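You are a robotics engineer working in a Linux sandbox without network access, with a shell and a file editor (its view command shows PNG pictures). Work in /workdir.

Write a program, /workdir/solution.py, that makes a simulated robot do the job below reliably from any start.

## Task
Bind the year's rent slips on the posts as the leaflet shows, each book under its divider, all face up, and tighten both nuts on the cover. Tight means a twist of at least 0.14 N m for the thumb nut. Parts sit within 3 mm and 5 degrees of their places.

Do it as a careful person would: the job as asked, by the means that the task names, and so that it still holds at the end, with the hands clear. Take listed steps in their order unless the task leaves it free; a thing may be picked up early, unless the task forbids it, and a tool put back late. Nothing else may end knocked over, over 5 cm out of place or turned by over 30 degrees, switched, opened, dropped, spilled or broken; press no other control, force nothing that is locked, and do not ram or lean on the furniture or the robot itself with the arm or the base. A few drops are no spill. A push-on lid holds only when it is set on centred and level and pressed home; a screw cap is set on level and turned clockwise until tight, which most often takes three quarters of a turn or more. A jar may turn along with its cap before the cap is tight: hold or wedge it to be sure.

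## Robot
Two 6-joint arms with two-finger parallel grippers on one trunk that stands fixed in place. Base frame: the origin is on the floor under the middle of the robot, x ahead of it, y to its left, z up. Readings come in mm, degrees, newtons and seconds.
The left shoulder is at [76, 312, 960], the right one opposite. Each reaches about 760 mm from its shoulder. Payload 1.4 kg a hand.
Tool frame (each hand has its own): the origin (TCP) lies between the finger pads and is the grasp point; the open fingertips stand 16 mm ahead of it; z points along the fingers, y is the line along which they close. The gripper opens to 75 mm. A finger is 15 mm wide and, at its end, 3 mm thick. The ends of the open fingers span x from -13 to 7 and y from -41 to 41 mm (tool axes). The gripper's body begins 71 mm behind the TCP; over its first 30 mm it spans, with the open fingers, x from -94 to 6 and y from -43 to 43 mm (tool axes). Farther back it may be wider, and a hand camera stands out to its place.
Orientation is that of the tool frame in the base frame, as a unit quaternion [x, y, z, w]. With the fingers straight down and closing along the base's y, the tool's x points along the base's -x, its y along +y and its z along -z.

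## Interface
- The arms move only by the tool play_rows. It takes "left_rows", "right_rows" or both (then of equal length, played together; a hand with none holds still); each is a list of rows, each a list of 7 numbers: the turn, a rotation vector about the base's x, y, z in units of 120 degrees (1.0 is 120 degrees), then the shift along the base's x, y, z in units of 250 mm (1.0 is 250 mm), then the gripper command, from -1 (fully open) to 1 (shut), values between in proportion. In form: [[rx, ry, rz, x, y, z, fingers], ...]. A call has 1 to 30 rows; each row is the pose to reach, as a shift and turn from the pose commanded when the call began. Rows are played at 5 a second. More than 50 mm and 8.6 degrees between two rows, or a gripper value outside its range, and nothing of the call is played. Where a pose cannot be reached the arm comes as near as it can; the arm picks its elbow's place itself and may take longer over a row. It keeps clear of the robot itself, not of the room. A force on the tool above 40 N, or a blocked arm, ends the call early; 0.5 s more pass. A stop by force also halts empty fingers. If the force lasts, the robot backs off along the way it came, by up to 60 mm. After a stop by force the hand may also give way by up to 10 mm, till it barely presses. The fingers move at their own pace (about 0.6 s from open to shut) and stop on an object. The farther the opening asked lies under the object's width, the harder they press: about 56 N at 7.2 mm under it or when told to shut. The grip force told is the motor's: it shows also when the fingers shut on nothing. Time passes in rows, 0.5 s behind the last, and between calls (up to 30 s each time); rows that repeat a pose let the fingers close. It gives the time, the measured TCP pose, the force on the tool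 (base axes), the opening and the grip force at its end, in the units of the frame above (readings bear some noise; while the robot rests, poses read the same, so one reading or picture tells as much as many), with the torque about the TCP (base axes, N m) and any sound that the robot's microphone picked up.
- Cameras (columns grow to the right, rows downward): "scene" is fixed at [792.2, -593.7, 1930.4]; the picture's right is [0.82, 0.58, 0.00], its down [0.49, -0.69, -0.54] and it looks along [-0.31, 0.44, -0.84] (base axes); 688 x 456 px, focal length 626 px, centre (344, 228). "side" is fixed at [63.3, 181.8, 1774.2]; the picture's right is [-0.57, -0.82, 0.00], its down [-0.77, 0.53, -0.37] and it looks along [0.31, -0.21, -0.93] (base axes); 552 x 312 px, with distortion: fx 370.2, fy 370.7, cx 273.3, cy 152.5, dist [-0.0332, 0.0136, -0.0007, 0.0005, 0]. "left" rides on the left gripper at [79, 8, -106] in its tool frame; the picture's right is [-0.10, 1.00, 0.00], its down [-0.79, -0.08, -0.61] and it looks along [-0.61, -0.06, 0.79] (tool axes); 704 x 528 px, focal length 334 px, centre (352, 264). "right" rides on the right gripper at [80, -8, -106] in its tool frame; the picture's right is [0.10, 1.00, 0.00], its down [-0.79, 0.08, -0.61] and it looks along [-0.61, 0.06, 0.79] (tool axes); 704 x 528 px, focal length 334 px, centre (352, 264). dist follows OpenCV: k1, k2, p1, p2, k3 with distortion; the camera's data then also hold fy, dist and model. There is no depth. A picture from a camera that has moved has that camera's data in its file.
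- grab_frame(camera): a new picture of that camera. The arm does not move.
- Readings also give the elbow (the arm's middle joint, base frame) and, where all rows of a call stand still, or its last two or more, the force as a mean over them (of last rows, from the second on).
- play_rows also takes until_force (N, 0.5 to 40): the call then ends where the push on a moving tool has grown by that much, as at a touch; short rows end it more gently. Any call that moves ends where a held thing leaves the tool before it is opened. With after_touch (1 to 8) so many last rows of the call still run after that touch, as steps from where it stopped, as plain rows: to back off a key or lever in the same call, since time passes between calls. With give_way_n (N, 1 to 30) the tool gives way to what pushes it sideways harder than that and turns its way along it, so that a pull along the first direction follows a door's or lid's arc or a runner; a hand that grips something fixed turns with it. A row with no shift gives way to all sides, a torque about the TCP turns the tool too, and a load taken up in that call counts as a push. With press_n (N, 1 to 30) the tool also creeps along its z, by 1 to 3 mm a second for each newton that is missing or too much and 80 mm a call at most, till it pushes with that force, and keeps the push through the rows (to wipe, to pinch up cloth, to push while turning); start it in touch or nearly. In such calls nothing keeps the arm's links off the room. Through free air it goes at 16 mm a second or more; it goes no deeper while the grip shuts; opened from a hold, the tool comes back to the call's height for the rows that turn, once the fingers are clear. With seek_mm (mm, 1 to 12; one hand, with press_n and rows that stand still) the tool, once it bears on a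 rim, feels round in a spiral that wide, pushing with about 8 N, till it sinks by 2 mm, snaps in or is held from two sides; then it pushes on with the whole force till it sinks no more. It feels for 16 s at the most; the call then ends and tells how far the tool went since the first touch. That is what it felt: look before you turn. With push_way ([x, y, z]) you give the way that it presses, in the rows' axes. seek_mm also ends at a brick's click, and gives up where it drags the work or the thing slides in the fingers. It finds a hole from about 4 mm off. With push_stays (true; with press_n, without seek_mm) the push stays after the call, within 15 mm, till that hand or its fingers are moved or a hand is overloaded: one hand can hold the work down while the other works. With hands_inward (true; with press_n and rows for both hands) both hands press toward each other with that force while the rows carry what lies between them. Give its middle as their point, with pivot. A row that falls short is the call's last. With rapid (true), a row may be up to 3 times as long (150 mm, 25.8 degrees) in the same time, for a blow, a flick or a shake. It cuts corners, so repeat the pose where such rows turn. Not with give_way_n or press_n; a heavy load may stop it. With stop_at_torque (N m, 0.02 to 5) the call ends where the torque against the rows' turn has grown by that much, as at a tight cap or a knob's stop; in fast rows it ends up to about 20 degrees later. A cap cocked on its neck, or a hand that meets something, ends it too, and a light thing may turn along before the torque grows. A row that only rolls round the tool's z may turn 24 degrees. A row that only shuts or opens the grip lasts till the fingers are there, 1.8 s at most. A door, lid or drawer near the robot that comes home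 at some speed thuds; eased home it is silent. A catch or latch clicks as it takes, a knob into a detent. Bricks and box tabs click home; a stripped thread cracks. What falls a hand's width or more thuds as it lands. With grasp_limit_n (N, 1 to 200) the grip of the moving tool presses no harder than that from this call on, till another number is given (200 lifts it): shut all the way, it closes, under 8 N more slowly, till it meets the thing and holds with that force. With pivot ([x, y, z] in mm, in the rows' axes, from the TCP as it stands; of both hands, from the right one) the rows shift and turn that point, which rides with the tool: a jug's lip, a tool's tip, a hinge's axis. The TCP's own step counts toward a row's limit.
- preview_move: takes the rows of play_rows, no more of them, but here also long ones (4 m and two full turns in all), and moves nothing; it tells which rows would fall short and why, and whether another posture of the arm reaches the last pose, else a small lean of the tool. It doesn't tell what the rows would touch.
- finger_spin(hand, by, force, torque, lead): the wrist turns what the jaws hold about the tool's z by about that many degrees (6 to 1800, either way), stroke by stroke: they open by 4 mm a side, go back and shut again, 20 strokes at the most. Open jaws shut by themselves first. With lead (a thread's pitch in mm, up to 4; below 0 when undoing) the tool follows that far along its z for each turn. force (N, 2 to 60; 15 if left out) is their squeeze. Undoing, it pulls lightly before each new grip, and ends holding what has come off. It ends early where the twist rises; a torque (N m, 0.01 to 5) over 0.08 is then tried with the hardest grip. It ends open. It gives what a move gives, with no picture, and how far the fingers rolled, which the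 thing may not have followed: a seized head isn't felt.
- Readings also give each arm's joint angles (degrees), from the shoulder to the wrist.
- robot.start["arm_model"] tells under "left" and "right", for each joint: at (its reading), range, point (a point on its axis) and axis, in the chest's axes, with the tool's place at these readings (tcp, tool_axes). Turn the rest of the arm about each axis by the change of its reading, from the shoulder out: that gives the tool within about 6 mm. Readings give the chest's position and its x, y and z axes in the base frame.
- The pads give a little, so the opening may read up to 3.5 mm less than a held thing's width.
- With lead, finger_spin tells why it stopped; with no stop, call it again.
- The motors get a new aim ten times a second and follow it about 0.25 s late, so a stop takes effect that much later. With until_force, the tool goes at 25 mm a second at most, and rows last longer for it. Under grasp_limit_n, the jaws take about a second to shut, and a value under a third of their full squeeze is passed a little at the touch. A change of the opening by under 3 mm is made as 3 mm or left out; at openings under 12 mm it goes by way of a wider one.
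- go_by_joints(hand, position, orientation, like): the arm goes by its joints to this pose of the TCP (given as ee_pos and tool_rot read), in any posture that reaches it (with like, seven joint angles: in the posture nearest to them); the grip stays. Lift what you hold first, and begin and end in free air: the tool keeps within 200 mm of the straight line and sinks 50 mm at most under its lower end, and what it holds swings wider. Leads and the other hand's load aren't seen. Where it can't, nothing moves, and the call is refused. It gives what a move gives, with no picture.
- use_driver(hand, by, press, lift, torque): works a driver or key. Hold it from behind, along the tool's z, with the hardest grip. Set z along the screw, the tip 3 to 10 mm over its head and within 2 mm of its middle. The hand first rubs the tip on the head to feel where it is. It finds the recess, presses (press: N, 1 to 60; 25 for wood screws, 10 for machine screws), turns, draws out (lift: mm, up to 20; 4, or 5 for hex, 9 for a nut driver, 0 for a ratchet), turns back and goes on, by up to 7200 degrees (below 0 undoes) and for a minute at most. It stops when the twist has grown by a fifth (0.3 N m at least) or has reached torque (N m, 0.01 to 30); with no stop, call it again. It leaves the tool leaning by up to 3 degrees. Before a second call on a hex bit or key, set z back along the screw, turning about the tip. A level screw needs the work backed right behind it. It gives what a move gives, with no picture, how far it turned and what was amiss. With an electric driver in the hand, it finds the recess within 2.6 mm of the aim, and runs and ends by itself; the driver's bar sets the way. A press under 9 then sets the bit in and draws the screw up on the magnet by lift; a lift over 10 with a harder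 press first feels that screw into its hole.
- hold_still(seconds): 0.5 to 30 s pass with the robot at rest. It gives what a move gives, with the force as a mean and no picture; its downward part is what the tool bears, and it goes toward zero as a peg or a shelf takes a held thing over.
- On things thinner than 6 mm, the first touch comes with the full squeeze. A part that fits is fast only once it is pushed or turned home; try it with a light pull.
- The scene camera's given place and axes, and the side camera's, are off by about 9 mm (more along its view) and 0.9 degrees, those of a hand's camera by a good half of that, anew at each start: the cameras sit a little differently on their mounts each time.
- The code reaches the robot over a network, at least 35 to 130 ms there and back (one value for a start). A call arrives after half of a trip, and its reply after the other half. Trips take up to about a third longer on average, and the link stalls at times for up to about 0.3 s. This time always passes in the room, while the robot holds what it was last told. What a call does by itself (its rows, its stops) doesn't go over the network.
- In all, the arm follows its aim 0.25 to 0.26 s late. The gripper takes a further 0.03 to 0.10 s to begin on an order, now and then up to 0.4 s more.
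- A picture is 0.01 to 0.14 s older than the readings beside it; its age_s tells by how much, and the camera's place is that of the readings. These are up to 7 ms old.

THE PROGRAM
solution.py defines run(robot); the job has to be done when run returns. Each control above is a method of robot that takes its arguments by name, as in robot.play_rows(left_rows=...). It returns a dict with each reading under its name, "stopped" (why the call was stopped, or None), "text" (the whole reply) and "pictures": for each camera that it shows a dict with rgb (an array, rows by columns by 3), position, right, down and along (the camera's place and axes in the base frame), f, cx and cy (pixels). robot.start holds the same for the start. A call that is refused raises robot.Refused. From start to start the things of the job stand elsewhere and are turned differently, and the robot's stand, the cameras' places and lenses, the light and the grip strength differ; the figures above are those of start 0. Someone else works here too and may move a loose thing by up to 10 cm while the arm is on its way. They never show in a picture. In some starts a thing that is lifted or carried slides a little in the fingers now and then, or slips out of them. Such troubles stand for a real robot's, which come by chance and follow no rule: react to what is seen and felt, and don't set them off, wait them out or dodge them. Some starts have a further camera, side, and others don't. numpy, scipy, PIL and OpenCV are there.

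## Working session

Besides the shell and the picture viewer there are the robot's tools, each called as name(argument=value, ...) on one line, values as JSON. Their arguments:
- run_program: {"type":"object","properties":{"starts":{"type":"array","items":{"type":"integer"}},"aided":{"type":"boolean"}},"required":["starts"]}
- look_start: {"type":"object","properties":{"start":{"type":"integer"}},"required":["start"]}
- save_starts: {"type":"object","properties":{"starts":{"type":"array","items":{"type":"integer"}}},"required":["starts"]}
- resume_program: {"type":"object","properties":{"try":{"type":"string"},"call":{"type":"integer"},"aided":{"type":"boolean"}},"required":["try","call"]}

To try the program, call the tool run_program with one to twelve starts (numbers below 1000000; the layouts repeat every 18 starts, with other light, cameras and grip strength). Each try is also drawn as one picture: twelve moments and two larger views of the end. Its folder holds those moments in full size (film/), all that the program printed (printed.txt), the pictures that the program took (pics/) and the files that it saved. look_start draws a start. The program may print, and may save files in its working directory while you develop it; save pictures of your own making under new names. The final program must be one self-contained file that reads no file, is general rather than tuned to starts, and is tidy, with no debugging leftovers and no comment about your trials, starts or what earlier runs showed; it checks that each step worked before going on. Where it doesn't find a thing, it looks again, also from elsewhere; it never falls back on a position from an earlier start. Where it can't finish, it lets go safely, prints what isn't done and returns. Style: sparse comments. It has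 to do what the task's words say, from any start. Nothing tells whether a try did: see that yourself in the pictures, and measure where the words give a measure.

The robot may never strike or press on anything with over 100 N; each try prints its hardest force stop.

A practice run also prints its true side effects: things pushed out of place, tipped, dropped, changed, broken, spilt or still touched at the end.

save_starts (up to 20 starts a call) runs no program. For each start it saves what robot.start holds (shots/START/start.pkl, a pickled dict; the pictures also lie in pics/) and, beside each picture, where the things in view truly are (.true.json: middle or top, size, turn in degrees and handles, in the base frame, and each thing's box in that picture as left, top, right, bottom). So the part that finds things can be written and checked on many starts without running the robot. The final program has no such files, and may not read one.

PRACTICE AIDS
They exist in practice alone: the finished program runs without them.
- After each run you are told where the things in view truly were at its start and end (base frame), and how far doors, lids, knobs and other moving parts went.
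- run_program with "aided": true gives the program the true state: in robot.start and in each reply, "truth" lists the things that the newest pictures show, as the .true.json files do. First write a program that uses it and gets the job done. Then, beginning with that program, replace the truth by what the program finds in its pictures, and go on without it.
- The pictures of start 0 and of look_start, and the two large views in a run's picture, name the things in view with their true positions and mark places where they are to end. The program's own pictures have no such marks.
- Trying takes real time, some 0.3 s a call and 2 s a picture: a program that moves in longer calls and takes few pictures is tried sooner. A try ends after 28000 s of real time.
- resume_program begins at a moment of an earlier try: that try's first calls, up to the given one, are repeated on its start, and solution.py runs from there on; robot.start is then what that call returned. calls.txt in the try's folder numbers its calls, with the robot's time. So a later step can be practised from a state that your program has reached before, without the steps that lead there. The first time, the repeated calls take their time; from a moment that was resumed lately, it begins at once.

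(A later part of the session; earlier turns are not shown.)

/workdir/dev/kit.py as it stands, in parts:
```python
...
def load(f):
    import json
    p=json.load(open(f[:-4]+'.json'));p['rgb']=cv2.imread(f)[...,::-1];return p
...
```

```bash
cd /workdir; cat dev/vis.py dev/kit.py dev/build.py dev/mont.py
```

```text
from geo import *

WOOD = np.array([205., 165., 112.])

# hue, saturation and value ranges once the picture is balanced on the board's wood
SHADES = {
    'yellow': (39, 62, .52, 1.01, .40, 9),
    'green': (90, 160, .35, 1.01, .10, 9),
    'blue': (203, 238, .33, 1.01, .12, 9),
    'red': (-18, 14, .42, 1.01, .18, 9),
    'dark': (-61, 301, 0, .42, 0, .50),
    'wood': (22, 40, .28, .64, .30, 9),
    'paper': (-61, 301, 0, .30, .66, 9),
    'brass': (24, 62, .62, 1.01, .10, 9),
    'finger': (-61, 301, 0, .55, 0, .40),
}


class View:
    """A picture, balanced on the wood, with its lens and the pose that the robot gives for it."""

    def __init__(self, pic, gain=None):
        self.given = Pose(pic['position'], Rot.from_matrix(np.c_[pic['right'], pic['down'], pic['along']]).as_matrix())
        self.f = np.array([pic['f'], pic.get('fy', pic['f'])], float)
        self.c = np.array([pic['cx'], pic['cy']], float) - .5
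        self.dist = pic.get('dist')
        raw = np.asarray(pic['rgb'], np.float32)
        self.h, self.w = raw.shape[:2]
        few = np.ascontiguousarray(raw[::3, ::3])
        H, S, V = cv2.split(cv2.cvtColor(few / 255, cv2.COLOR_RGB2HSV))
        wood = (H > 25) & (H < 41) & (S > .3) & (S < .57) & (V > .35)
        if gain is None or wood.mean() > .08:
            gain = WOOD / np.median(few[wood], 0) if wood.sum() > 50 else np.ones(3)
        self.gain = gain
        self.img = raw * gain.astype(np.float32)
        H, self.S, self.V = cv2.split(cv2.cvtColor(cv2.GaussianBlur(self.img, (0, 0), .6) / 255, cv2.COLOR_RGB2HSV))
        self.H = (H + 60) % 360 - 60
        self.hidden = np.zeros((self.h, self.w), np.float32)
        self.masks = {}

    def mask(self, shade):
        if shade not in self.masks:
            h0, h1, s0, s1, v0, v1 = SHADES[shade]
            m = (self.H > h0) & (self.H < h1) & (self.S >= s0) & (self.S < s1) & (self.V >= v0) & (self.V < v1)
            self.masks[shade] = m.astype(np.float32)
        return self.masks[shade]

    def pixel(self, P):
        """Pixels of points given in the camera's frame."""
        x = P[..., :2] / np.maximum(P[..., 2:], 1.)
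        if self.dist is not None:
            k1, k2, _, _, k3 = self.dist
            r2 = np.minimum((x * x).sum(-1, keepdims=True), 2.)
            x = x * (1 + r2 * (k1 + r2 * (k2 + r2 * k3)))
        return x * self.f + self.c

    def ray(self, uv):
        x = (np.asarray(uv, float) - self.c) / self.f
        return np.concatenate([x, np.ones_like(x[..., :1])], -1)

    def at(self, img, uv, outside=0.):
        uv = np.asarray(uv, np.float32)
        flat = uv.reshape(len(uv), -1, 2)
        got = cv2.remap(img, flat, None, cv2.INTER_LINEAR, borderValue=(outside,) * 3)
        return got.reshape(uv.shape[:-1] + img.shape[2:])

    def free(self, uv):
        return self.at(self.hidden, uv, 1.) < .01

    def hide(self, P, margin):
        """Marks the hull of points in the camera's frame as hidden."""
        hull = cv2.convexHull(np.clip(self.pixel(P), -3000, 3000).round().astype(np.int32))
        cv2.fillConvexPoly(self.hidden, hull, 1.)
        if margin:
            cv2.polylines(self.hidden, [hull], True, 1., 2 * margin)


class Edges:
    """Points on the border of a face of one shade, with the border's direction and outward normal."""

    def __init__(self, shade, P, T, N, drop=0.):
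        self.shade, self.P, self.T, self.N = shade, P, T, N
        self.drop = np.broadcast_to(drop, len(P))

    @classmethod
    def line(cls, shade, a, b, drop=0., z=0., step=3., trim=1.5):
        a, b = np.r_[a, z], np.r_[b, z]
        t, length = unit(b - a), norm(b - a)
        s = np.linspace(trim, length - trim, max(2, int(length / step)))
        return cls(shade, a + s[:, None] * t, np.tile(t, (len(s), 1)), np.tile(np.cross(t, UP), (len(s), 1)), drop)

    @classmethod
    def box(cls, shade, x0, x1, y0, y1, drop=0., z=0., step=3.):
        c = [(x0, y0), (x1, y0), (x1, y1), (x0, y1)]
        return [cls.line(shade, c[i], c[(i + 1) % 4], drop, z, step) for i in range(4)]

    @classmethod
    def ring(cls, shade, centre, radius, n, inward=False, drop=0.):
        a = np.arange(n) * 2 * np.pi / n
        N = np.c_[np.cos(a), np.sin(a), 0 * a]
        return cls(shade, np.asarray(centre, float) + radius * N, np.cross(UP, N), -N if inward else N, drop)


class Body:
    """A thing's look: its edges, points inside its faces, and boxes that hide what lies behind it."""

    def __init__(self, edges, boxes=(), inside=()):
        self.shades = np.concatenate([[e.shade] * len(e.P) for e in edges])
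        self.P, self.T, self.N, self.drop = (np.concatenate([getattr(e, k) for e in edges])
                                             for k in ('P', 'T', 'N', 'drop'))
        self.boxes, self.inside = np.array(boxes, float).reshape(-1, 2, 3), inside

    def outline(self, eye):
        """Edge points as seen from eye: a side of the face's own shade moves its edge to the bottom."""
        facing = ((eye - self.P) * self.N).sum(1) > 0
        return self.P - np.outer(self.drop * facing, UP)

    def covers(self, eye, P, margin=1.2):
        d = P - eye
        d = np.where(np.abs(d) < 1e-9, 1e-9, d)
        hit = np.zeros(len(P), bool)
        for low, high in self.boxes:
            a, b = (low - [margin, margin, 0] - eye) / d, (high + [margin, margin, 0] - eye) / d
            near, far = np.minimum(a, b).max(1), np.maximum(a, b).min(1)
            hit |= (near < far) & (far > 0) & (near < .995)
        return hit


class Sight:
    """The edge points of some bodies that a camera at a given pose should see."""

    def __init__(self, view, cam, things, blockers=()):
        parts = []
        for i, (body, pose) in enumerate(things):
            P = pose(body.outline(pose.inv(cam.p)))
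            Q = cam.inv(P)
            ok = (Q[:, 2] > 20) & view.free(view.pixel(Q))
            for other, where in (*things, *blockers):
                if other is not body and len(other.boxes) and ok.any():
                    ok &= ~other.covers(where.inv(cam.p), where.inv(P))
            parts.append((P[ok], body.T[ok] @ pose.R.T, body.N[ok] @ pose.R.T, body.shades[ok], np.full(ok.sum(), i)))
        self.P, self.T, self.N, self.shades, self.owner = (np.concatenate(x) for x in zip(*parts))
        self.view = view

    def search(self, cam, reach):
        """Looks across each edge for the end of its shade; gives the spots, the normals and which were found."""
        view, to_cam = self.view, cam.inv
        uv = view.pixel(to_cam(self.P))
        t = unit(view.pixel(to_cam(self.P + .2 * self.T)) - uv + 1e-9)
        n = np.c_[t[:, 1], -t[:, 0]]
        n *= np.where((n * (view.pixel(to_cam(self.P + .2 * self.N)) - uv)).sum(1) < 0, -1, 1)[:, None]
        s = np.arange(-reach - 4, reach + 4.1, .5)
        line = uv[:, None] + s[None, :, None] * n[:, None]
        member = np.zeros(line.shape[:2], np.float32)
        for shade in set(self.shades):
            k = self.shades == shade
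            member[k] = view.at(view.mask(shade), line[k])
        run = np.cumsum(member, 1)
        i = np.arange(8, len(s) - 8)
        step = (2 * run[:, i] - run[:, i - 6] - run[:, i + 6]) / 6 - member[:, i] / 6
        step = step * (view.at(view.hidden, line[:, i], 1.) < .01)
        best = (step - .25 * np.abs(s[i]) / reach).argmax(1)
        rows = np.arange(len(uv))
        found = step[rows, best] > .5
        colour = sum(view.at(view.img, line + k * t[:, None]) for k in (-1, 0, 1)) / 3
        slope = np.zeros(line.shape[:2])
        slope[:, 1:-1] = np.linalg.norm(colour[:, 2:] - colour[:, :-2], axis=2)
        near = i[best][:, None] + np.arange(-3, 4)
        peak = near[rows, (slope[rows[:, None], near] * np.array([.6, .8, .95, 1, .95, .8, .6])).argmax(1)]
        near = peak[:, None] + np.arange(-2, 3)
        w = slope[rows[:, None], near]
        w = np.maximum(w - .5 * w.max(1, keepdims=True), 0) + 1e-6
        spot = uv + n * ((w * s[near]).sum(1) / w.sum(1))[:, None]
        return spot, n, found & (slope[rows, peak] > 6)


class Fit:
    def __init__(self, cam, sight=None, good=None, miss=None, info=None):
        self.cam, self.sight, self.good, self.miss, self.info = cam, sight, good, miss, info
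        self.count = 0 if good is None else int(good.sum())
        self.share = self.count / max(len(good), 1) if self.count else 0.

    def share_of(self, i):
        k = self.sight.owner == i if self.count else np.zeros(0, bool)
        return (float(self.good[k].mean()) if k.any() else 0.), int(k.sum())


def track(view, cam, things, blockers=(), reaches=(14, 7, 3, 2), spread=(8., 4.), about=None):
    """Refines the camera's pose among the things by their edges.

    spread is how far (mm, degrees; one value or one an axis) it may be off, turning about the point about.
    """
    start = cam
    about = cam([0, 0, 150.]) if about is None else np.asarray(about, float)
    anchor = cam.inv(about)
    prior = np.diag(np.r_[np.ones(3) / spread[0], np.ones(3) / spread[1]] ** 2)
    for reach in reaches:
        sight = Sight(view, cam, things, blockers)
        if len(sight.P) < 8:
            return Fit(start)
        spot, n, found = sight.search(cam, reach)
        for scale in np.geomspace(reach + 1, max(reach / 2.5, 1.), 4):
            Q = cam.inv(sight.P)
            miss = ((view.pixel(Q) - spot) * n).sum(1)
            nf = n * view.f / Q[:, 2:]
            pull = np.c_[nf, -(nf * Q[:, :2]).sum(1) / Q[:, 2]] @ cam.R.T
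            pivot = cam(anchor)
            J = -np.c_[pull, np.radians(np.cross(sight.P - pivot, pull))]
            w = found * np.maximum(1 - (miss / scale) ** 2, 0) ** 2 / (.5 * scale) ** 2
            info = J.T @ (J * w[:, None]) + prior
            gone = np.r_[pivot - about, rotvec(cam.R @ start.R.T)]
            d = -np.linalg.solve(info, J.T @ (w * miss) + prior @ gone)
            cam = cam.turned(d[3:], pivot).shifted(d[:3])
    miss = ((view.pixel(cam.inv(sight.P)) - spot) * n).sum(1)
    return Fit(cam, sight, found & (np.abs(miss) < 1.), miss, info)


def sweep(view, cam, things, span):
    """Pans and tilts the camera by up to span degrees to where the things' faces best match their shades."""
    grid = np.arange(-span, span + .1, .75)
    turns = np.array([(a, b, 0) for a in grid for b in grid])
    Rs = Rot.from_rotvec(turns, degrees=True).as_matrix()
    score = np.zeros(len(turns))
    for body, pose in things:
        for shade, P, weight in body.inside:
            Q = cam.inv(pose(P))
            Q = Q[Q[:, 2] > 20]
            if len(Q):
                uv = view.pixel(Q @ Rs)
                score += weight * ((view.at(view.mask(shade), uv) - .5) * view.free(uv)).sum(1)
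    return Pose(cam.p, cam.R @ Rs[(score - .02 * (turns ** 2).sum(1)).argmax()])
from vis import *
HOLES=np.array([[15.,-40,0],[15,40,0]])
HOLE_R=3.75
def grid(x0,x1,y0,y1,step=8.):
    xs=np.linspace(x0,x1,max(2,int((x1-x0)/step)+1));ys=np.linspace(y0,y1,max(2,int((y1-y0)/step)+1))
    return np.array([(x,y,0) for x in xs for y in ys])
def plate(shade,kind,tab=None,holes=True):
    thick={'book':8.,'divider':3.,'cover':5.}[kind]
    e=Edges.box(shade,-27,27,-63,63,thick)
    if kind=='book':
        for i in(0,2,3): e[i].drop=e[i].drop*0
    if tab is not None:
        a=-27+13.5*tab
        k=(e[0].P[:,0]<a-1.5)|(e[0].P[:,0]>a+15)
        e[0]=Edges(shade,e[0].P[k],e[0].T[k],e[0].N[k],thick)
        e.append(Edges.line(shade,(a,-73),(a+13.5,-73),thick))
    if holes: e+=[Edges.ring(shade,c,HOLE_R,12,True,0) for c in HOLES]
    return Body(e,[[(-27,-63,-thick),(27,63,0)]],[(shade,grid(12,24,-60,60) if kind!='divider' else grid(-24,24,-60,60,12),1)])
COL=['yellow','green','blue','red']
def world(T,holes=False):
    out={}
    cov=[t for t in T if 'cover' in t['name']][0]['centre']; b=np.array(cov)-[112,70,10]
    for t in T:
        n=t['name'];R=rz(t['yaw']+90);c=np.array([*t['centre'][:2],t['foot_top_z'][1]])
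        if 'book' in n: out[n]=(plate(n.split()[0],'book',holes=holes),Pose(c,R))
        if 'divider' in n: out[n]=(plate(n.split()[0],'divider',COL.index(n.split()[0]),holes=holes),Pose(c+R@[0,5,0],R))
        if 'cover' in n: out[n]=(plate('dark','cover',holes=holes),Pose(c,R))
    out['base']=(Body(Edges.box('dark',-29,29,-65,65,0),[[(-29,-65,-5),(29,65,0)]],[('dark',grid(-24,4,-60,60,12),1)]),Pose(b+[8,0,5]))
    out['board']=(Body([Edges.line('wood',(160,-320),(160,320),15,step=6),Edges.line('wood',(-160,320),(-160,-320),15,step=6)]),Pose(b))
    return out
MOUNT={'left':Pose([80.06,7.43,-106.64],rot([-28.46,-31.39,91.75])),'right':Pose([80.5,-7.21,-106.1],rot([-30.6,-27.73,81.1]))}
def hide_hand(view,mount,gap,margin):
    M=mount.inv
    for s in(-1,1):
        for hull in([(7,0,16),(7,3,16),(-3,0,14),(8,0,-16),(8,5.5,-16),(-30,0,-16)],[(8,0,-16),(8,5.5,-16),(-30,0,-16),(6,23.5,-54),(6,23.5,-70),(6,0,-70),(-70,0,-70)]):
            view.hide(M([(x,s*(y+gap/2),z) for x,y,z in hull]),margin)
    view.hide(M([(6,-42,-64),(6,42,-64),(-10,-50,-100),(-10,50,-100)]),margin)
def load(f):
    import json
    p=json.load(open(f[:-4]+'.json'));p['rgb']=cv2.imread(f)[...,::-1];return p
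def draw(view,fit,scale=1):
    im=np.clip(view.img,0,255).astype('u1')[...,::-1].copy()
    im[view.hidden>0]=im[view.hidden>0]//2+np.array([60,0,0],'u1')
    im=cv2.resize(im,None,fx=scale,fy=scale,interpolation=cv2.INTER_CUBIC)
    for f in (fit if isinstance(fit,list) else [fit]):
      if f.sight is not None:
        for (u,v),g in zip((view.pixel(f.cam.inv(f.sight.P))+.5)*scale-.5,f.good): cv2.circle(im,(int(u*8),int(v*8)),8,(255,255,0) if g else (255,0,255),-1,cv2.LINE_AA,3)
    return im
import sys,re
out=[]
for m in sys.argv[1:]:
    s=open(f'/workdir/dev/{m}.py').read()
    s=re.sub(r'^from (geo|vis|kin|kit|arm|scene|job|nuts|plates|hand) import \*\n','',s,flags=re.M)
    out.append(s.strip('\n')+'\n')
open('/workdir/solution.py','w').write('\n\n'.join(out))
import sys,cv2,numpy as np
def mont(files,out,cols=2,scale=1.0,crop=None):
    ims=[]
    for f in files:
        a=cv2.imread(f) if isinstance(f,str) else f
        if crop: a=a[crop[1]:crop[3],crop[0]:crop[2]]
        a=cv2.resize(a,None,fx=scale,fy=scale,interpolation=cv2.INTER_CUBIC if scale>1 else cv2.INTER_AREA)
        if isinstance(f,str): cv2.putText(a,f.split('/')[-1][:-4],(3,12),0,.45,(255,0,255),1)
        ims.append(a)
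    H=max(a.shape[0] for a in ims);W=max(a.shape[1] for a in ims)
    ims=[np.pad(a,((0,H-a.shape[0]),(0,W-a.shape[1]),(0,0))) for a in ims]
    while len(ims)%cols: ims.append(ims[0]*0)
    cv2.imwrite(out,np.vstack([np.hstack(ims[i:i+cols]) for i in range(0,len(ims),cols)]))
if __name__=='__main__':
    import glob
    run=glob.glob('/workdir/runs/%s*'%sys.argv[1])[0]
    fs=[sorted(glob.glob(f'{run}/pics/{int(n):03d}_*.png'))[0] for n in sys.argv[2].split(',')]
    cols=int(sys.argv[3]) if len(sys.argv)>3 else 2
    sc=float(sys.argv[4]) if len(sys.argv)>4 else 1
    crop=[int(x) for x in sys.argv[5].split(',')] if len(sys.argv)>5 else None
    mont(fs,'/workdir/pics/a.png',cols,sc,crop)
```

```bash
cd /workdir; cat dev/t7.py; cat dev/e2.py; cat dev/t10.py
```

```text
import sys,json,glob,pickle; sys.path.insert(0,'/workdir/dev')
from kit import *
from mont import mont
from scipy.optimize import least_squares
np.set_printoptions(precision=2,suppress=True,linewidth=200,sign=' ')
# polyline: inner back ... tip ... outer
V0=np.array([(-46,0,-42),(-19.5,0,-2.3),(-5,0,14.5),(5.5,.75,16),(6.3,2.7,16),(7.3,7.3,-14),(7.3,10.5,-21),(8,22.3,-52)],float)
CNT=[10,8,0,2,12,0,10]
def pts(V,gap):
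    P=[];T=[];N=[]
    for s in(-1,1):
        W=(V+[0,gap/2,0])*[1,s,1]
        for i,n in enumerate(CNT):
            if n==0: continue
            a=(np.arange(n)+.5)/n
            P.append(W[i]+a[:,None]*(W[i+1]-W[i]));T.append(np.tile(unit(W[i+1]-W[i]),(n,1)))
            N.append(np.tile([0,-s,0] if i<3 else [.7,0,.7] if i==3 else [0,s,0],(n,1)))
    return np.concatenate(P),np.concatenate(T),np.concatenate(N).astype(float)
def body(V,gap):
    P,T,N=pts(V,gap)
    return Body([Edges('finger',P,T,N)],inside=[('finger',P-1.5*N,1),('finger',P+2.5*N,-1)])
data={}
for d in sorted(glob.glob('shots/*')):
    s=pickle.load(open(d+'/start.pkl','rb'))
    for h in('left','right'): data[int(d[6:]),h]=[(s['pictures'][h],75.)]
for st in(6,7):
    for e in pickle.load(open(f'runs/004_start{st}/log.pkl','rb'))[1]:
        if e['tag'] in('gap','hi'): data[st,e['h']].append((e['pic'],e['r'][e['h']+'_finger_gap']))
for n,g in(('029',75),('036',37.9),('033',0)): data[2,'right'].append((load(f'runs/002_start2/pics/{n}_right.png'),g))
for n in('002','020','025'): data[2,'left'].append((load(f'runs/002_start2/pics/{n}_left.png'),75))
V=V0.copy();cams={}
views={k:[(View(p),g) for p,g in v] for k,v in data.items()}
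for k,v in views.items():
    for w,g in v: w.mask('finger'); w.H=w.S=w.V=None
del data
def shift_sweep(view,cam,b):
    g=np.arange(-12,12.1,1.5);D=np.array([(x,y,z) for x in g for y in g for z in g[::2]]);sc=-.02*(D**2).sum(1)
    for sh,P,w in b.inside: sc=sc+w*view.at(view.mask(sh),view.pixel(cam.inv(P)[None]-D[:,None])).sum(1)
    return Pose(cam(D[sc.argmax()]),cam.R)
for k,v in views.items(): cams[k]=shift_sweep(v[-1][0],MOUNT[k[1]],body(V,v[-1][1]))
for it,reach in enumerate((8,6,4,3,2,2)):
    obs={}
    for k,v in views.items():
        obs[k]=[]
        for w,g in v:
            S=Sight(w,cams[k],[(body(V,g),Pose())]); spot,n,found=S.search(cams[k],reach)
            if g<8: found&=np.abs(S.P[:,1])>3.
            if len(found)==2*sum(CNT): obs[k].append((w,g,spot,n,found))
    keys=list(views)
    def cam_of(k,x): return Pose(MOUNT[k[1]].p+x[:3],rot(x[3:])@MOUNT[k[1]].R)
    def res_k(k,x,V):
        c=cam_of(k,x).inv
        return np.concatenate([((w.pixel(c(pts(V,g)[0]))-spot)*n).sum(1)*found for w,g,spot,n,found in obs[k]])
    X={k:np.r_[cams[k].p-MOUNT[k[1]].p,rotvec(cams[k].R@MOUNT[k[1]].R.T)] for k in keys}
    sig=np.array([3,3,3,.35,.35,.35]);sv=np.tile([3,1,.3],(len(V),1)).astype(float);sv[:3,1]=.05;sv[3:5,2]=.05
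    for gn in range(3):
        nV=V.size;H=np.zeros((nV+6*len(keys),)*2);b=np.zeros(len(H));allr=[]
        for i,k in enumerate(keys):
            r=res_k(k,X[k],V);J=np.zeros((len(r),nV+6))
            for j in range(nV): d=np.zeros(nV);d[j]=.01;J[:,j]=(res_k(k,X[k],V+d.reshape(V.shape))-r)/.01
            for j in range(6): d=np.zeros(6);d[j]=.01;J[:,nV+j]=(res_k(k,X[k]+d,V)-r)/.01
            sc=max(reach*.8,1.2);w=np.maximum(1-(r/sc)**2,0)**2/(.5*sc)**2;ix=np.r_[np.arange(nV),nV+6*i+np.arange(6)]
            H[np.ix_(ix,ix)]+=J.T@(J*w[:,None]);b[ix]+=J.T@(w*r);allr.append(r[r!=0])
        pr=np.r_[1/sv.ravel()**2,np.tile(1/sig**2,len(keys))];x=np.r_[(V-V0).ravel(),np.concatenate([X[k] for k in keys])]
        d=-np.linalg.solve(H+np.diag(pr),b+pr*x);V=V+d[:nV].reshape(V.shape)
        for i,k in enumerate(keys): X[k]=X[k]+d[nV+6*i:nV+6*i+6]
    cams={k:cam_of(k,X[k]) for k in keys}
    r=np.concatenate(allr);print(it,len(r),np.median(np.abs(r)))
print(V)
for h in('left','right'):
    A=np.array([X[k] for k in keys if k[1]==h]);print(h,A.mean(0),A.std(0),np.abs(A).max(0))
print(sorted((round(float(np.mean(np.concatenate([o[4] for o in obs[k]])&(abs(res_k(k,X[k],V))<.7))),2),k) for k in keys)[:12])
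for k in keys:
    if k[0] in(2,6,7): print(k,X[k])
pickle.dump({k:(c.p,c.R) for k,c in cams.items()},open('dev/mounts.pkl','wb'))
ims=[]
for k,j in(((6,'right'),1),((6,'right'),2),((7,'left'),3),((0,'left'),0)):
    w,g=views[k][j];w.mask('finger');S=Sight(w,cams[k],[(body(V,g),Pose())]);spot,n,found=S.search(cams[k],2)
    m=((w.pixel(cams[k].inv(S.P))-spot)*n).sum(1)
    ims.append(draw(w,Fit(cams[k],S,found&(abs(m)<.7),m),2)[380:800,300:1100])
mont(ims,'pics/a.png')
import pickle
DOWN=np.diag([-1.,1,-1])
np.set_printoptions(precision=2,suppress=True,linewidth=200,sign=' ')
def ori(yaw,pitch=0,roll=0): return rz(yaw)@DOWN@rot([0,pitch,0])@rot([roll,0,0])
def run(robot):
    s=robot.start; log=[]; rng=np.random.default_rng(0)
    def rd(r,h): return Pose(r[h+'_ee_pos'],Rot.from_quat(r[h+'_tool_rot']).as_matrix())
    cmd={h:rd(s,h) for h in('left','right')}
    def path(h,Ps,g=-1):
        rows=[[*map(float,rotvec(P.R@cmd[h].R.T)/120),*map(float,(P.p-cmd[h].p)/250),g] for P in Ps]
        r=robot.play_rows(**{h+'_rows':rows}); cmd[h]=Ps[-1]
        if r['stopped'] or 'short' in r['text']: print(r['text'])
        return r
    def move(h,T):
        d,a=cmd[h].gap(T); n=int(max(d/30,a/7))+1
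        return path(h,[cmd[h].toward(T,i/n) for i in range(1,n+1)])
    cov=[t for t in s['truth'] if 'cover' in t['name']][0]['centre']; b=np.array(cov)-[104,70,10]
    h='right'
    move(h,Pose(cmd[h].p*[1,1,0]+[0,0,950],cmd[h].R)); move('left',Pose([250,480,950],DOWN))
    ch=Chain(s,h); T=Pose(b+[0,0,105],ori(90,-15)); q0,sp=ch.inverse(T); print(q0,sp)
    move(h,T)
    back=np.array([-1.3,-2.8,-1.5,-1.3,1.3,1.3])
    print(ch.forward(q0+back).p-T.p)
    L=lambda a,n:[*np.linspace(a,0,n)]
    alt=lambda a,n:[x*(-1)**i for i,x in enumerate(np.linspace(a,0,n))]
    for name,prof in(('slow',[1,*L(1,11)]),('slower',[1,*L(.7,21)]),('dith12',alt(.55,12)),('dith24',alt(.55,24))):
        E=[];Q=[]
        for k in range(10):
            q=q0+rng.normal(0,.3,6); t0=time.time()
            r=path(h,[ch.forward(q+back*a) for a in prof])
            P=rd(r,h);C=ch.forward(q);E.append(np.r_[P.p-C.p,rotvec(P.R@C.R.T)]);Q.append(np.delete(r[h+'_joint angles'],2)-q)
        print('%8s'%name,np.mean(E,0),np.std(E,0),np.mean(Q,0),np.std(Q,0),round(time.time()-t0,1))
    for k in range(8):
        r=path(h,[ch.forward(q0+back*a) for a in [1,*L(1,11)]]); print(np.delete(r[h+'_joint angles'],2)-q0,r[h+'_ee_pos']-T.p)
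    r=path(h,[ch.forward(q0+back*a) for a in(1,1,.5,0)]); p0=np.array(r[h+'_ee_pos'])
    for k in range(3): print(np.array(robot.hold_still(seconds=1)[h+'_ee_pos'])-p0)
    for k in range(1,20):
        r=path(h,[ch.forward(q0-np.sign(back)*.07*k)]); print('%.2f'%(.07*k),(np.delete(r[h+'_joint angles'],2)-q0)*-np.sign(back),np.array(r[h+'_ee_pos'])-p0)
import sys,json,glob,pickle; sys.path.insert(0,'/workdir/dev')
from kit import *
from kin import *
DOWN=np.diag([-1.,1,-1])
s=pickle.load(open('shots/0/start.pkl','rb'));CH={h:Chain(s,h) for h in('left','right')}
def G(flip,pitch,lean,off): return Pose([0,off,10],rot([0,-lean,0])@rz(flip)@DOWN@rot([0,pitch,0]))
seen=set()
for st in range(18):
    W=world(json.load(open(f'shots/{st}/pics/000_scene.true.json'))['things']);b=W['base'][1]
    if tuple(b.p) in seen: continue
    seen.add(tuple(b.p));out=[]
    for n,(_,P) in W.items():
        if n in('base','board'): continue
        best=None;bp=None
        for h,c in CH.items():
          for flip in(90,-90):
            for lean in (0,2,4,6,8,10,12,14):
              for pitch in range(-30,21,5):
                for off in(0,-15,15):
                    g=G(flip,pitch,lean,off);cost=lean*5+abs(pitch+5)*.5+abs(off)*.3
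                    if best and cost>=best[0]: continue
                    if min(c.slack(P@g),c.slack((P@g).shifted([0,0,30])))<3: continue
                    if bp is None or cost<bp[0]: bp=(cost,h[0],flip,pitch,lean,off)
                    if min(c.slack(b@g),c.slack((b@g).shifted([0,0,80])))<3: continue
                    best=(cost,h[0],flip,pitch,lean,off)
        f=lambda x:'none' if x is None else f"{x[1]}{'+' if x[2]>0 else '-'}{x[3]}/{x[4]}/{x[5]}"
        out.append(n[0]+n.split()[-1][0]+':'+f(best)+('' if best and best[4]==0 else f'(pick {f(bp)})'))
    print(st,b.p[:2],' '.join(out))
```

View /workdir/start0/pics/000_scene.png

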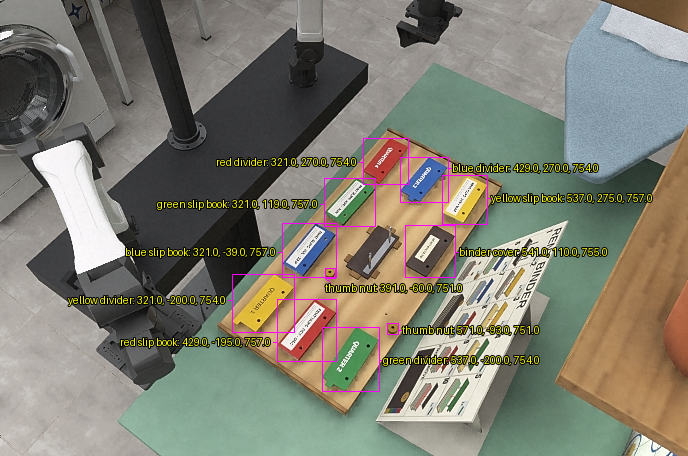

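```bash
cd /workdir; ls runs runs/*/pics | head -120; cat shots/0/pics/000_scene.true.json | head -60; python3 -c "
import pickle
s=pickle.load(open('shots/0/start.pkl','rb'))
print(s.keys()); print(s['arm_model']['right'])"
```

```text
runs:
002_start2
004_start6
004_start7
005_start6
006_start6

runs/002_start2/pics:
000_left.json
000_left.png
000_right.json
000_right.png
000_scene.json
000_scene.png
000_side.json
000_side.png
002_left.json
002_left.png
004_left.json
004_left.png
007_left.json
007_left.png
009_left.json
009_left.png
011_left.json
011_left.png
015_left.json
015_left.png
018_left.json
018_left.png
020_left.json
020_left.png
022_left.json
022_left.png
025_left.json
025_left.png
029_right.json
029_right.png
031_right.json
031_right.png
033_right.json
033_right.png
036_right.json
036_right.png

runs/004_start6/pics:
000_left.json
000_left.png
000_right.json
000_right.png
000_scene.json
000_scene.png
000_side.json
000_side.png
005_left.json
005_left.png
007_left.json
007_left.png
009_left.json
009_left.png
012_left.json
012_left.png
014_left.json
014_left.png
017_left.json
017_left.png
020_left.json
020_left.png
024_left.json
024_left.png
027_left.json
027_left.png
030_left.json
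030_left.png
034_left.json
034_left.png
037_left.json
037_left.png
040_left.json
040_left.png
043_left.json
043_left.png
047_left.json
047_left.png
050_left.json
050_left.png
053_left.json
053_left.png
057_left.json
057_left.png
060_left.json
060_left.png
065_right.json
065_right.png
068_right.json
068_right.png
070_right.json
070_right.png
072_right.json
072_right.png
075_right.json
075_right.png
078_right.json
078_right.png
081_right.json
081_right.png
084_right.json
084_right.png
088_right.json
088_right.png
091_right.json
091_right.png
094_right.json
094_right.png
098_right.json
098_right.png
101_right.json
101_right.png
104_right.json
104_right.png
{"time_s": 0.0, "things": [{"name": "yellow slip book", "centre": [537.0, 275.0, 757.0], "size": [126.0, 54.0, 8.0], "yaw": -88.0, "tilt": 0, "foot_top_z": [753.0, 761.0], "box": [442, 175, 487, 224]}, {"name": "yellow divider", "centre": [321.0, -200.0, 754.0], "size": [136.0, 54.0, 3.0], "yaw": -91.0, "tilt": 0, "foot_top_z": [753.0, 756.0], "box": [232, 274, 294, 332]}, {"name": "green slip book", "centre": [321.0, 119.0, 757.0], "size": [126.0, 54.0, 8.0], "yaw": -92.0, "tilt": 0, "foot_top_z": [753.0, 761.0], "box": [324, 178, 375, 226]}, {"name": "green divider", "centre": [537.0, -200.0, 754.0], "size": [136.0, 54.0, 3.0], "yaw": -88.0, "tilt": 0, "foot_top_z": [753.0, 756.0], "box": [322, 327, 379, 391]}, {"name": "blue slip book", "centre": [321.0, -39.0, 757.0], "size": [126.0, 54.0, 8.0], "yaw": -89.0, "tilt": 0, "foot_top_z": [753.0, 761.0], "box": [282, 223, 336, 277]}, {"name": "blue divider", "centre": [429.0, 270.0, 754.0], "size": [136.0, 54.0, 3.0], "yaw": -92.0, "tilt": 0, "foot_top_z": [753.0, 756.0], "box": [400, 157, 448, 202]}, {"name": "red slip book", "centre": [429.0, -195.0, 757.0], "size": [126.0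, 54.0, 8.0], "yaw": -91.0, "tilt": 0, "foot_top_z": [753.0, 761.0], "box": [277, 299, 336, 361]}, {"name": "red divider", "centre": [321.0, 270.0, 754.0], "size": [136.0, 54.0, 3.0], "yaw": -89.0, "tilt": 0, "foot_top_z": [753.0, 756.0], "box": [363, 138, 408, 184]}, {"name": "binder cover", "centre": [541.0, 110.0, 755.0], "size": [126.0, 54.0, 5.0], "yaw": -90.0, "tilt": 0, "foot_top_z": [753.0, 758.0], "box": [405, 225, 455, 277]}, {"name": "thumb nut", "centre": [571.0, -93.0, 751.0], "size": [22.0, 22.0, 12.0], "yaw": -5.0, "tilt": 0, "foot_top_z": [745.0, 757.0], "box": [387, 323, 398, 334]}, {"name": "thumb nut", "centre": [391.0, -60.0, 751.0], "size": [22.0, 22.0, 12.0], "yaw": 53.0, "tilt": 0, "foot_top_z": [745.0, 757.0], "box": [325, 268, 335, 278]}]}dict_keys(['stopped', 'text', 'time', 'left_ee_pos', 'left_tool_rot', 'left_wrist_force', 'left_torque', 'left_finger_gap', 'left_gripper_force', 'left_joint angles', 'left_elbow', 'right_ee_pos', 'right_tool_rot', 'right_wrist_force', 'right_torque', 'right_finger_gap', 'right_gripper_force', 'right_joint angles', 'right_elbow', 'chest position', 'chest axes', 'pictures', 'arm_model'])
{'at': [-28.71, 5.11, 0.0, 98.89, 76.28, 90.99, -28.74], 'range': [[-148.0, 173.0], [-88.0, 118.0], [0.0, 0.0], [2.0, 175.0], [-88.0, 88.0], [2.0, 178.0], [-118.0, 118.0]], 'point': [[60.0, -300.0, -40.9], [77.6, -309.6, 0.0], [77.6, -309.6, 0.0], [98.2, -320.9, 263.0], [319.4, -442.0, 261.9], [353.7, -460.9, 187.7], [318.6, -442.3, 152.6]], 'axis': [[0.0, 0.0, 1.0], [0.4803, 0.8771, 0.0], [0.0, 0.0, 0.0], [0.4803, 0.8771, 0.0], [0.4803, 0.8771, 0.0], [-0.8771, 0.4803, 0.0048], [-0.0125, -0.0128, -0.9998]], 'slides': [False, False, False, False, False, False, False], 'tcp': [273.0, -444.0, 22.2], 'tool_axes': [[-0.9999, -0.0005,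 0.0125], [-0.0007, 0.9999, -0.0127], [-0.0125, -0.0128, -0.9998]]}
```

```bash
cd /workdir; python3 dev/mont.py 004_start6 65,72,84,98 2 1; cat runs/004_start6/calls.txt | head -20; cat dev/e1.py
```

```text
1 1.0 s play_rows
2 4.1 s play_rows
3 7.1 s play_rows
4 7.2 s grab_frame
5 9.1 s play_rows
6 9.2 s grab_frame
7 11.1 s play_rows
8 11.2 s grab_frame
9 13.2 s play_rows
10 13.2 s grab_frame
11 14.4 s play_rows
12 14.4 s grab_frame
13 15.2 s play_rows
14 16.0 s play_rows
15 16.0 s grab_frame
16 16.8 s play_rows
17 17.6 s play_rows
18 17.6 s grab_frame
19 18.4 s play_rows
20 19.1 s play_rows
import pickle
DOWN=np.diag([-1.,1,-1])
def ori(yaw,pitch=0,roll=0): return rz(yaw)@DOWN@rot([0,pitch,0])@rot([roll,0,0])
def run(robot):
    s=robot.start; log=[]
    def rd(r,h): return Pose(r[h+'_ee_pos'],Rot.from_quat(r[h+'_tool_rot']).as_matrix())
    cmd={h:rd(s,h) for h in('left','right')}
    def move(h,T,g=-1,tag='',hold=1):
        d,a=cmd[h].gap(T); n=int(max(d/30,a/7))+1
        rows=[]
        for i in range(1,n+1):
            P=cmd[h].toward(T,i/n); rows.append([*map(float,rotvec(P.R@cmd[h].R.T)/120),*map(float,(P.p-cmd[h].p)/250),g])
        r=robot.play_rows(**{h+'_rows':rows+rows[-1:]*hold}); cmd[h]=T
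        if r['stopped'] or 'short' in r['text']: print(r['text'])
        log.append(dict(h=h,tag=tag,cmd=(T.p,T.R),r={k:v for k,v in r.items() if k not in('text','truth')}))
    def snap(h): log[-1]['pic']=robot.grab_frame(camera=h)['pictures'][h]
    cov=[t for t in s['truth'] if 'cover' in t['name']][0]['centre']; b=np.array(cov)-[104,70,10]
    for h,yaw,pitch,home in(('left',-90,-10,[250,480,950]),('right',90,-20,[250,-480,950])):
        move(h,Pose(cmd[h].p*[1,1,0]+[0,0,950],cmd[h].R))
        o='right' if h=='left' else 'left'
        move(o,Pose(np.array(home)*[1,-1,1],DOWN))
        ch=Chain(s,h); T=Pose(b+[0,0,105],ori(yaw,pitch)); q0,sp=ch.inverse(T); print(q0,sp)
        move(h,T.shifted([0,0,40]),tag='hi'); snap(h)
        for g in(0,.95,-1): move(h,T.shifted([0,0,40]),g=g,tag='gap',hold=4); snap(h)
        move(h,T); snap(h)
        sg=np.array([1,1,-1,1,1,1])
        for i,k in enumerate([1,2,3,4,5,6,7,8,7,6,5,4,3,2,1,0,-1,-2,-3,-4,-3,-2,-1,0,1,2,3,4]):
            move(h,ch.forward(q0+sg*.3*k),tag='step',hold=0)
            if i%2: snap(h)
    pickle.dump((s['arm_model'],log),open('log.pkl','wb'))
```

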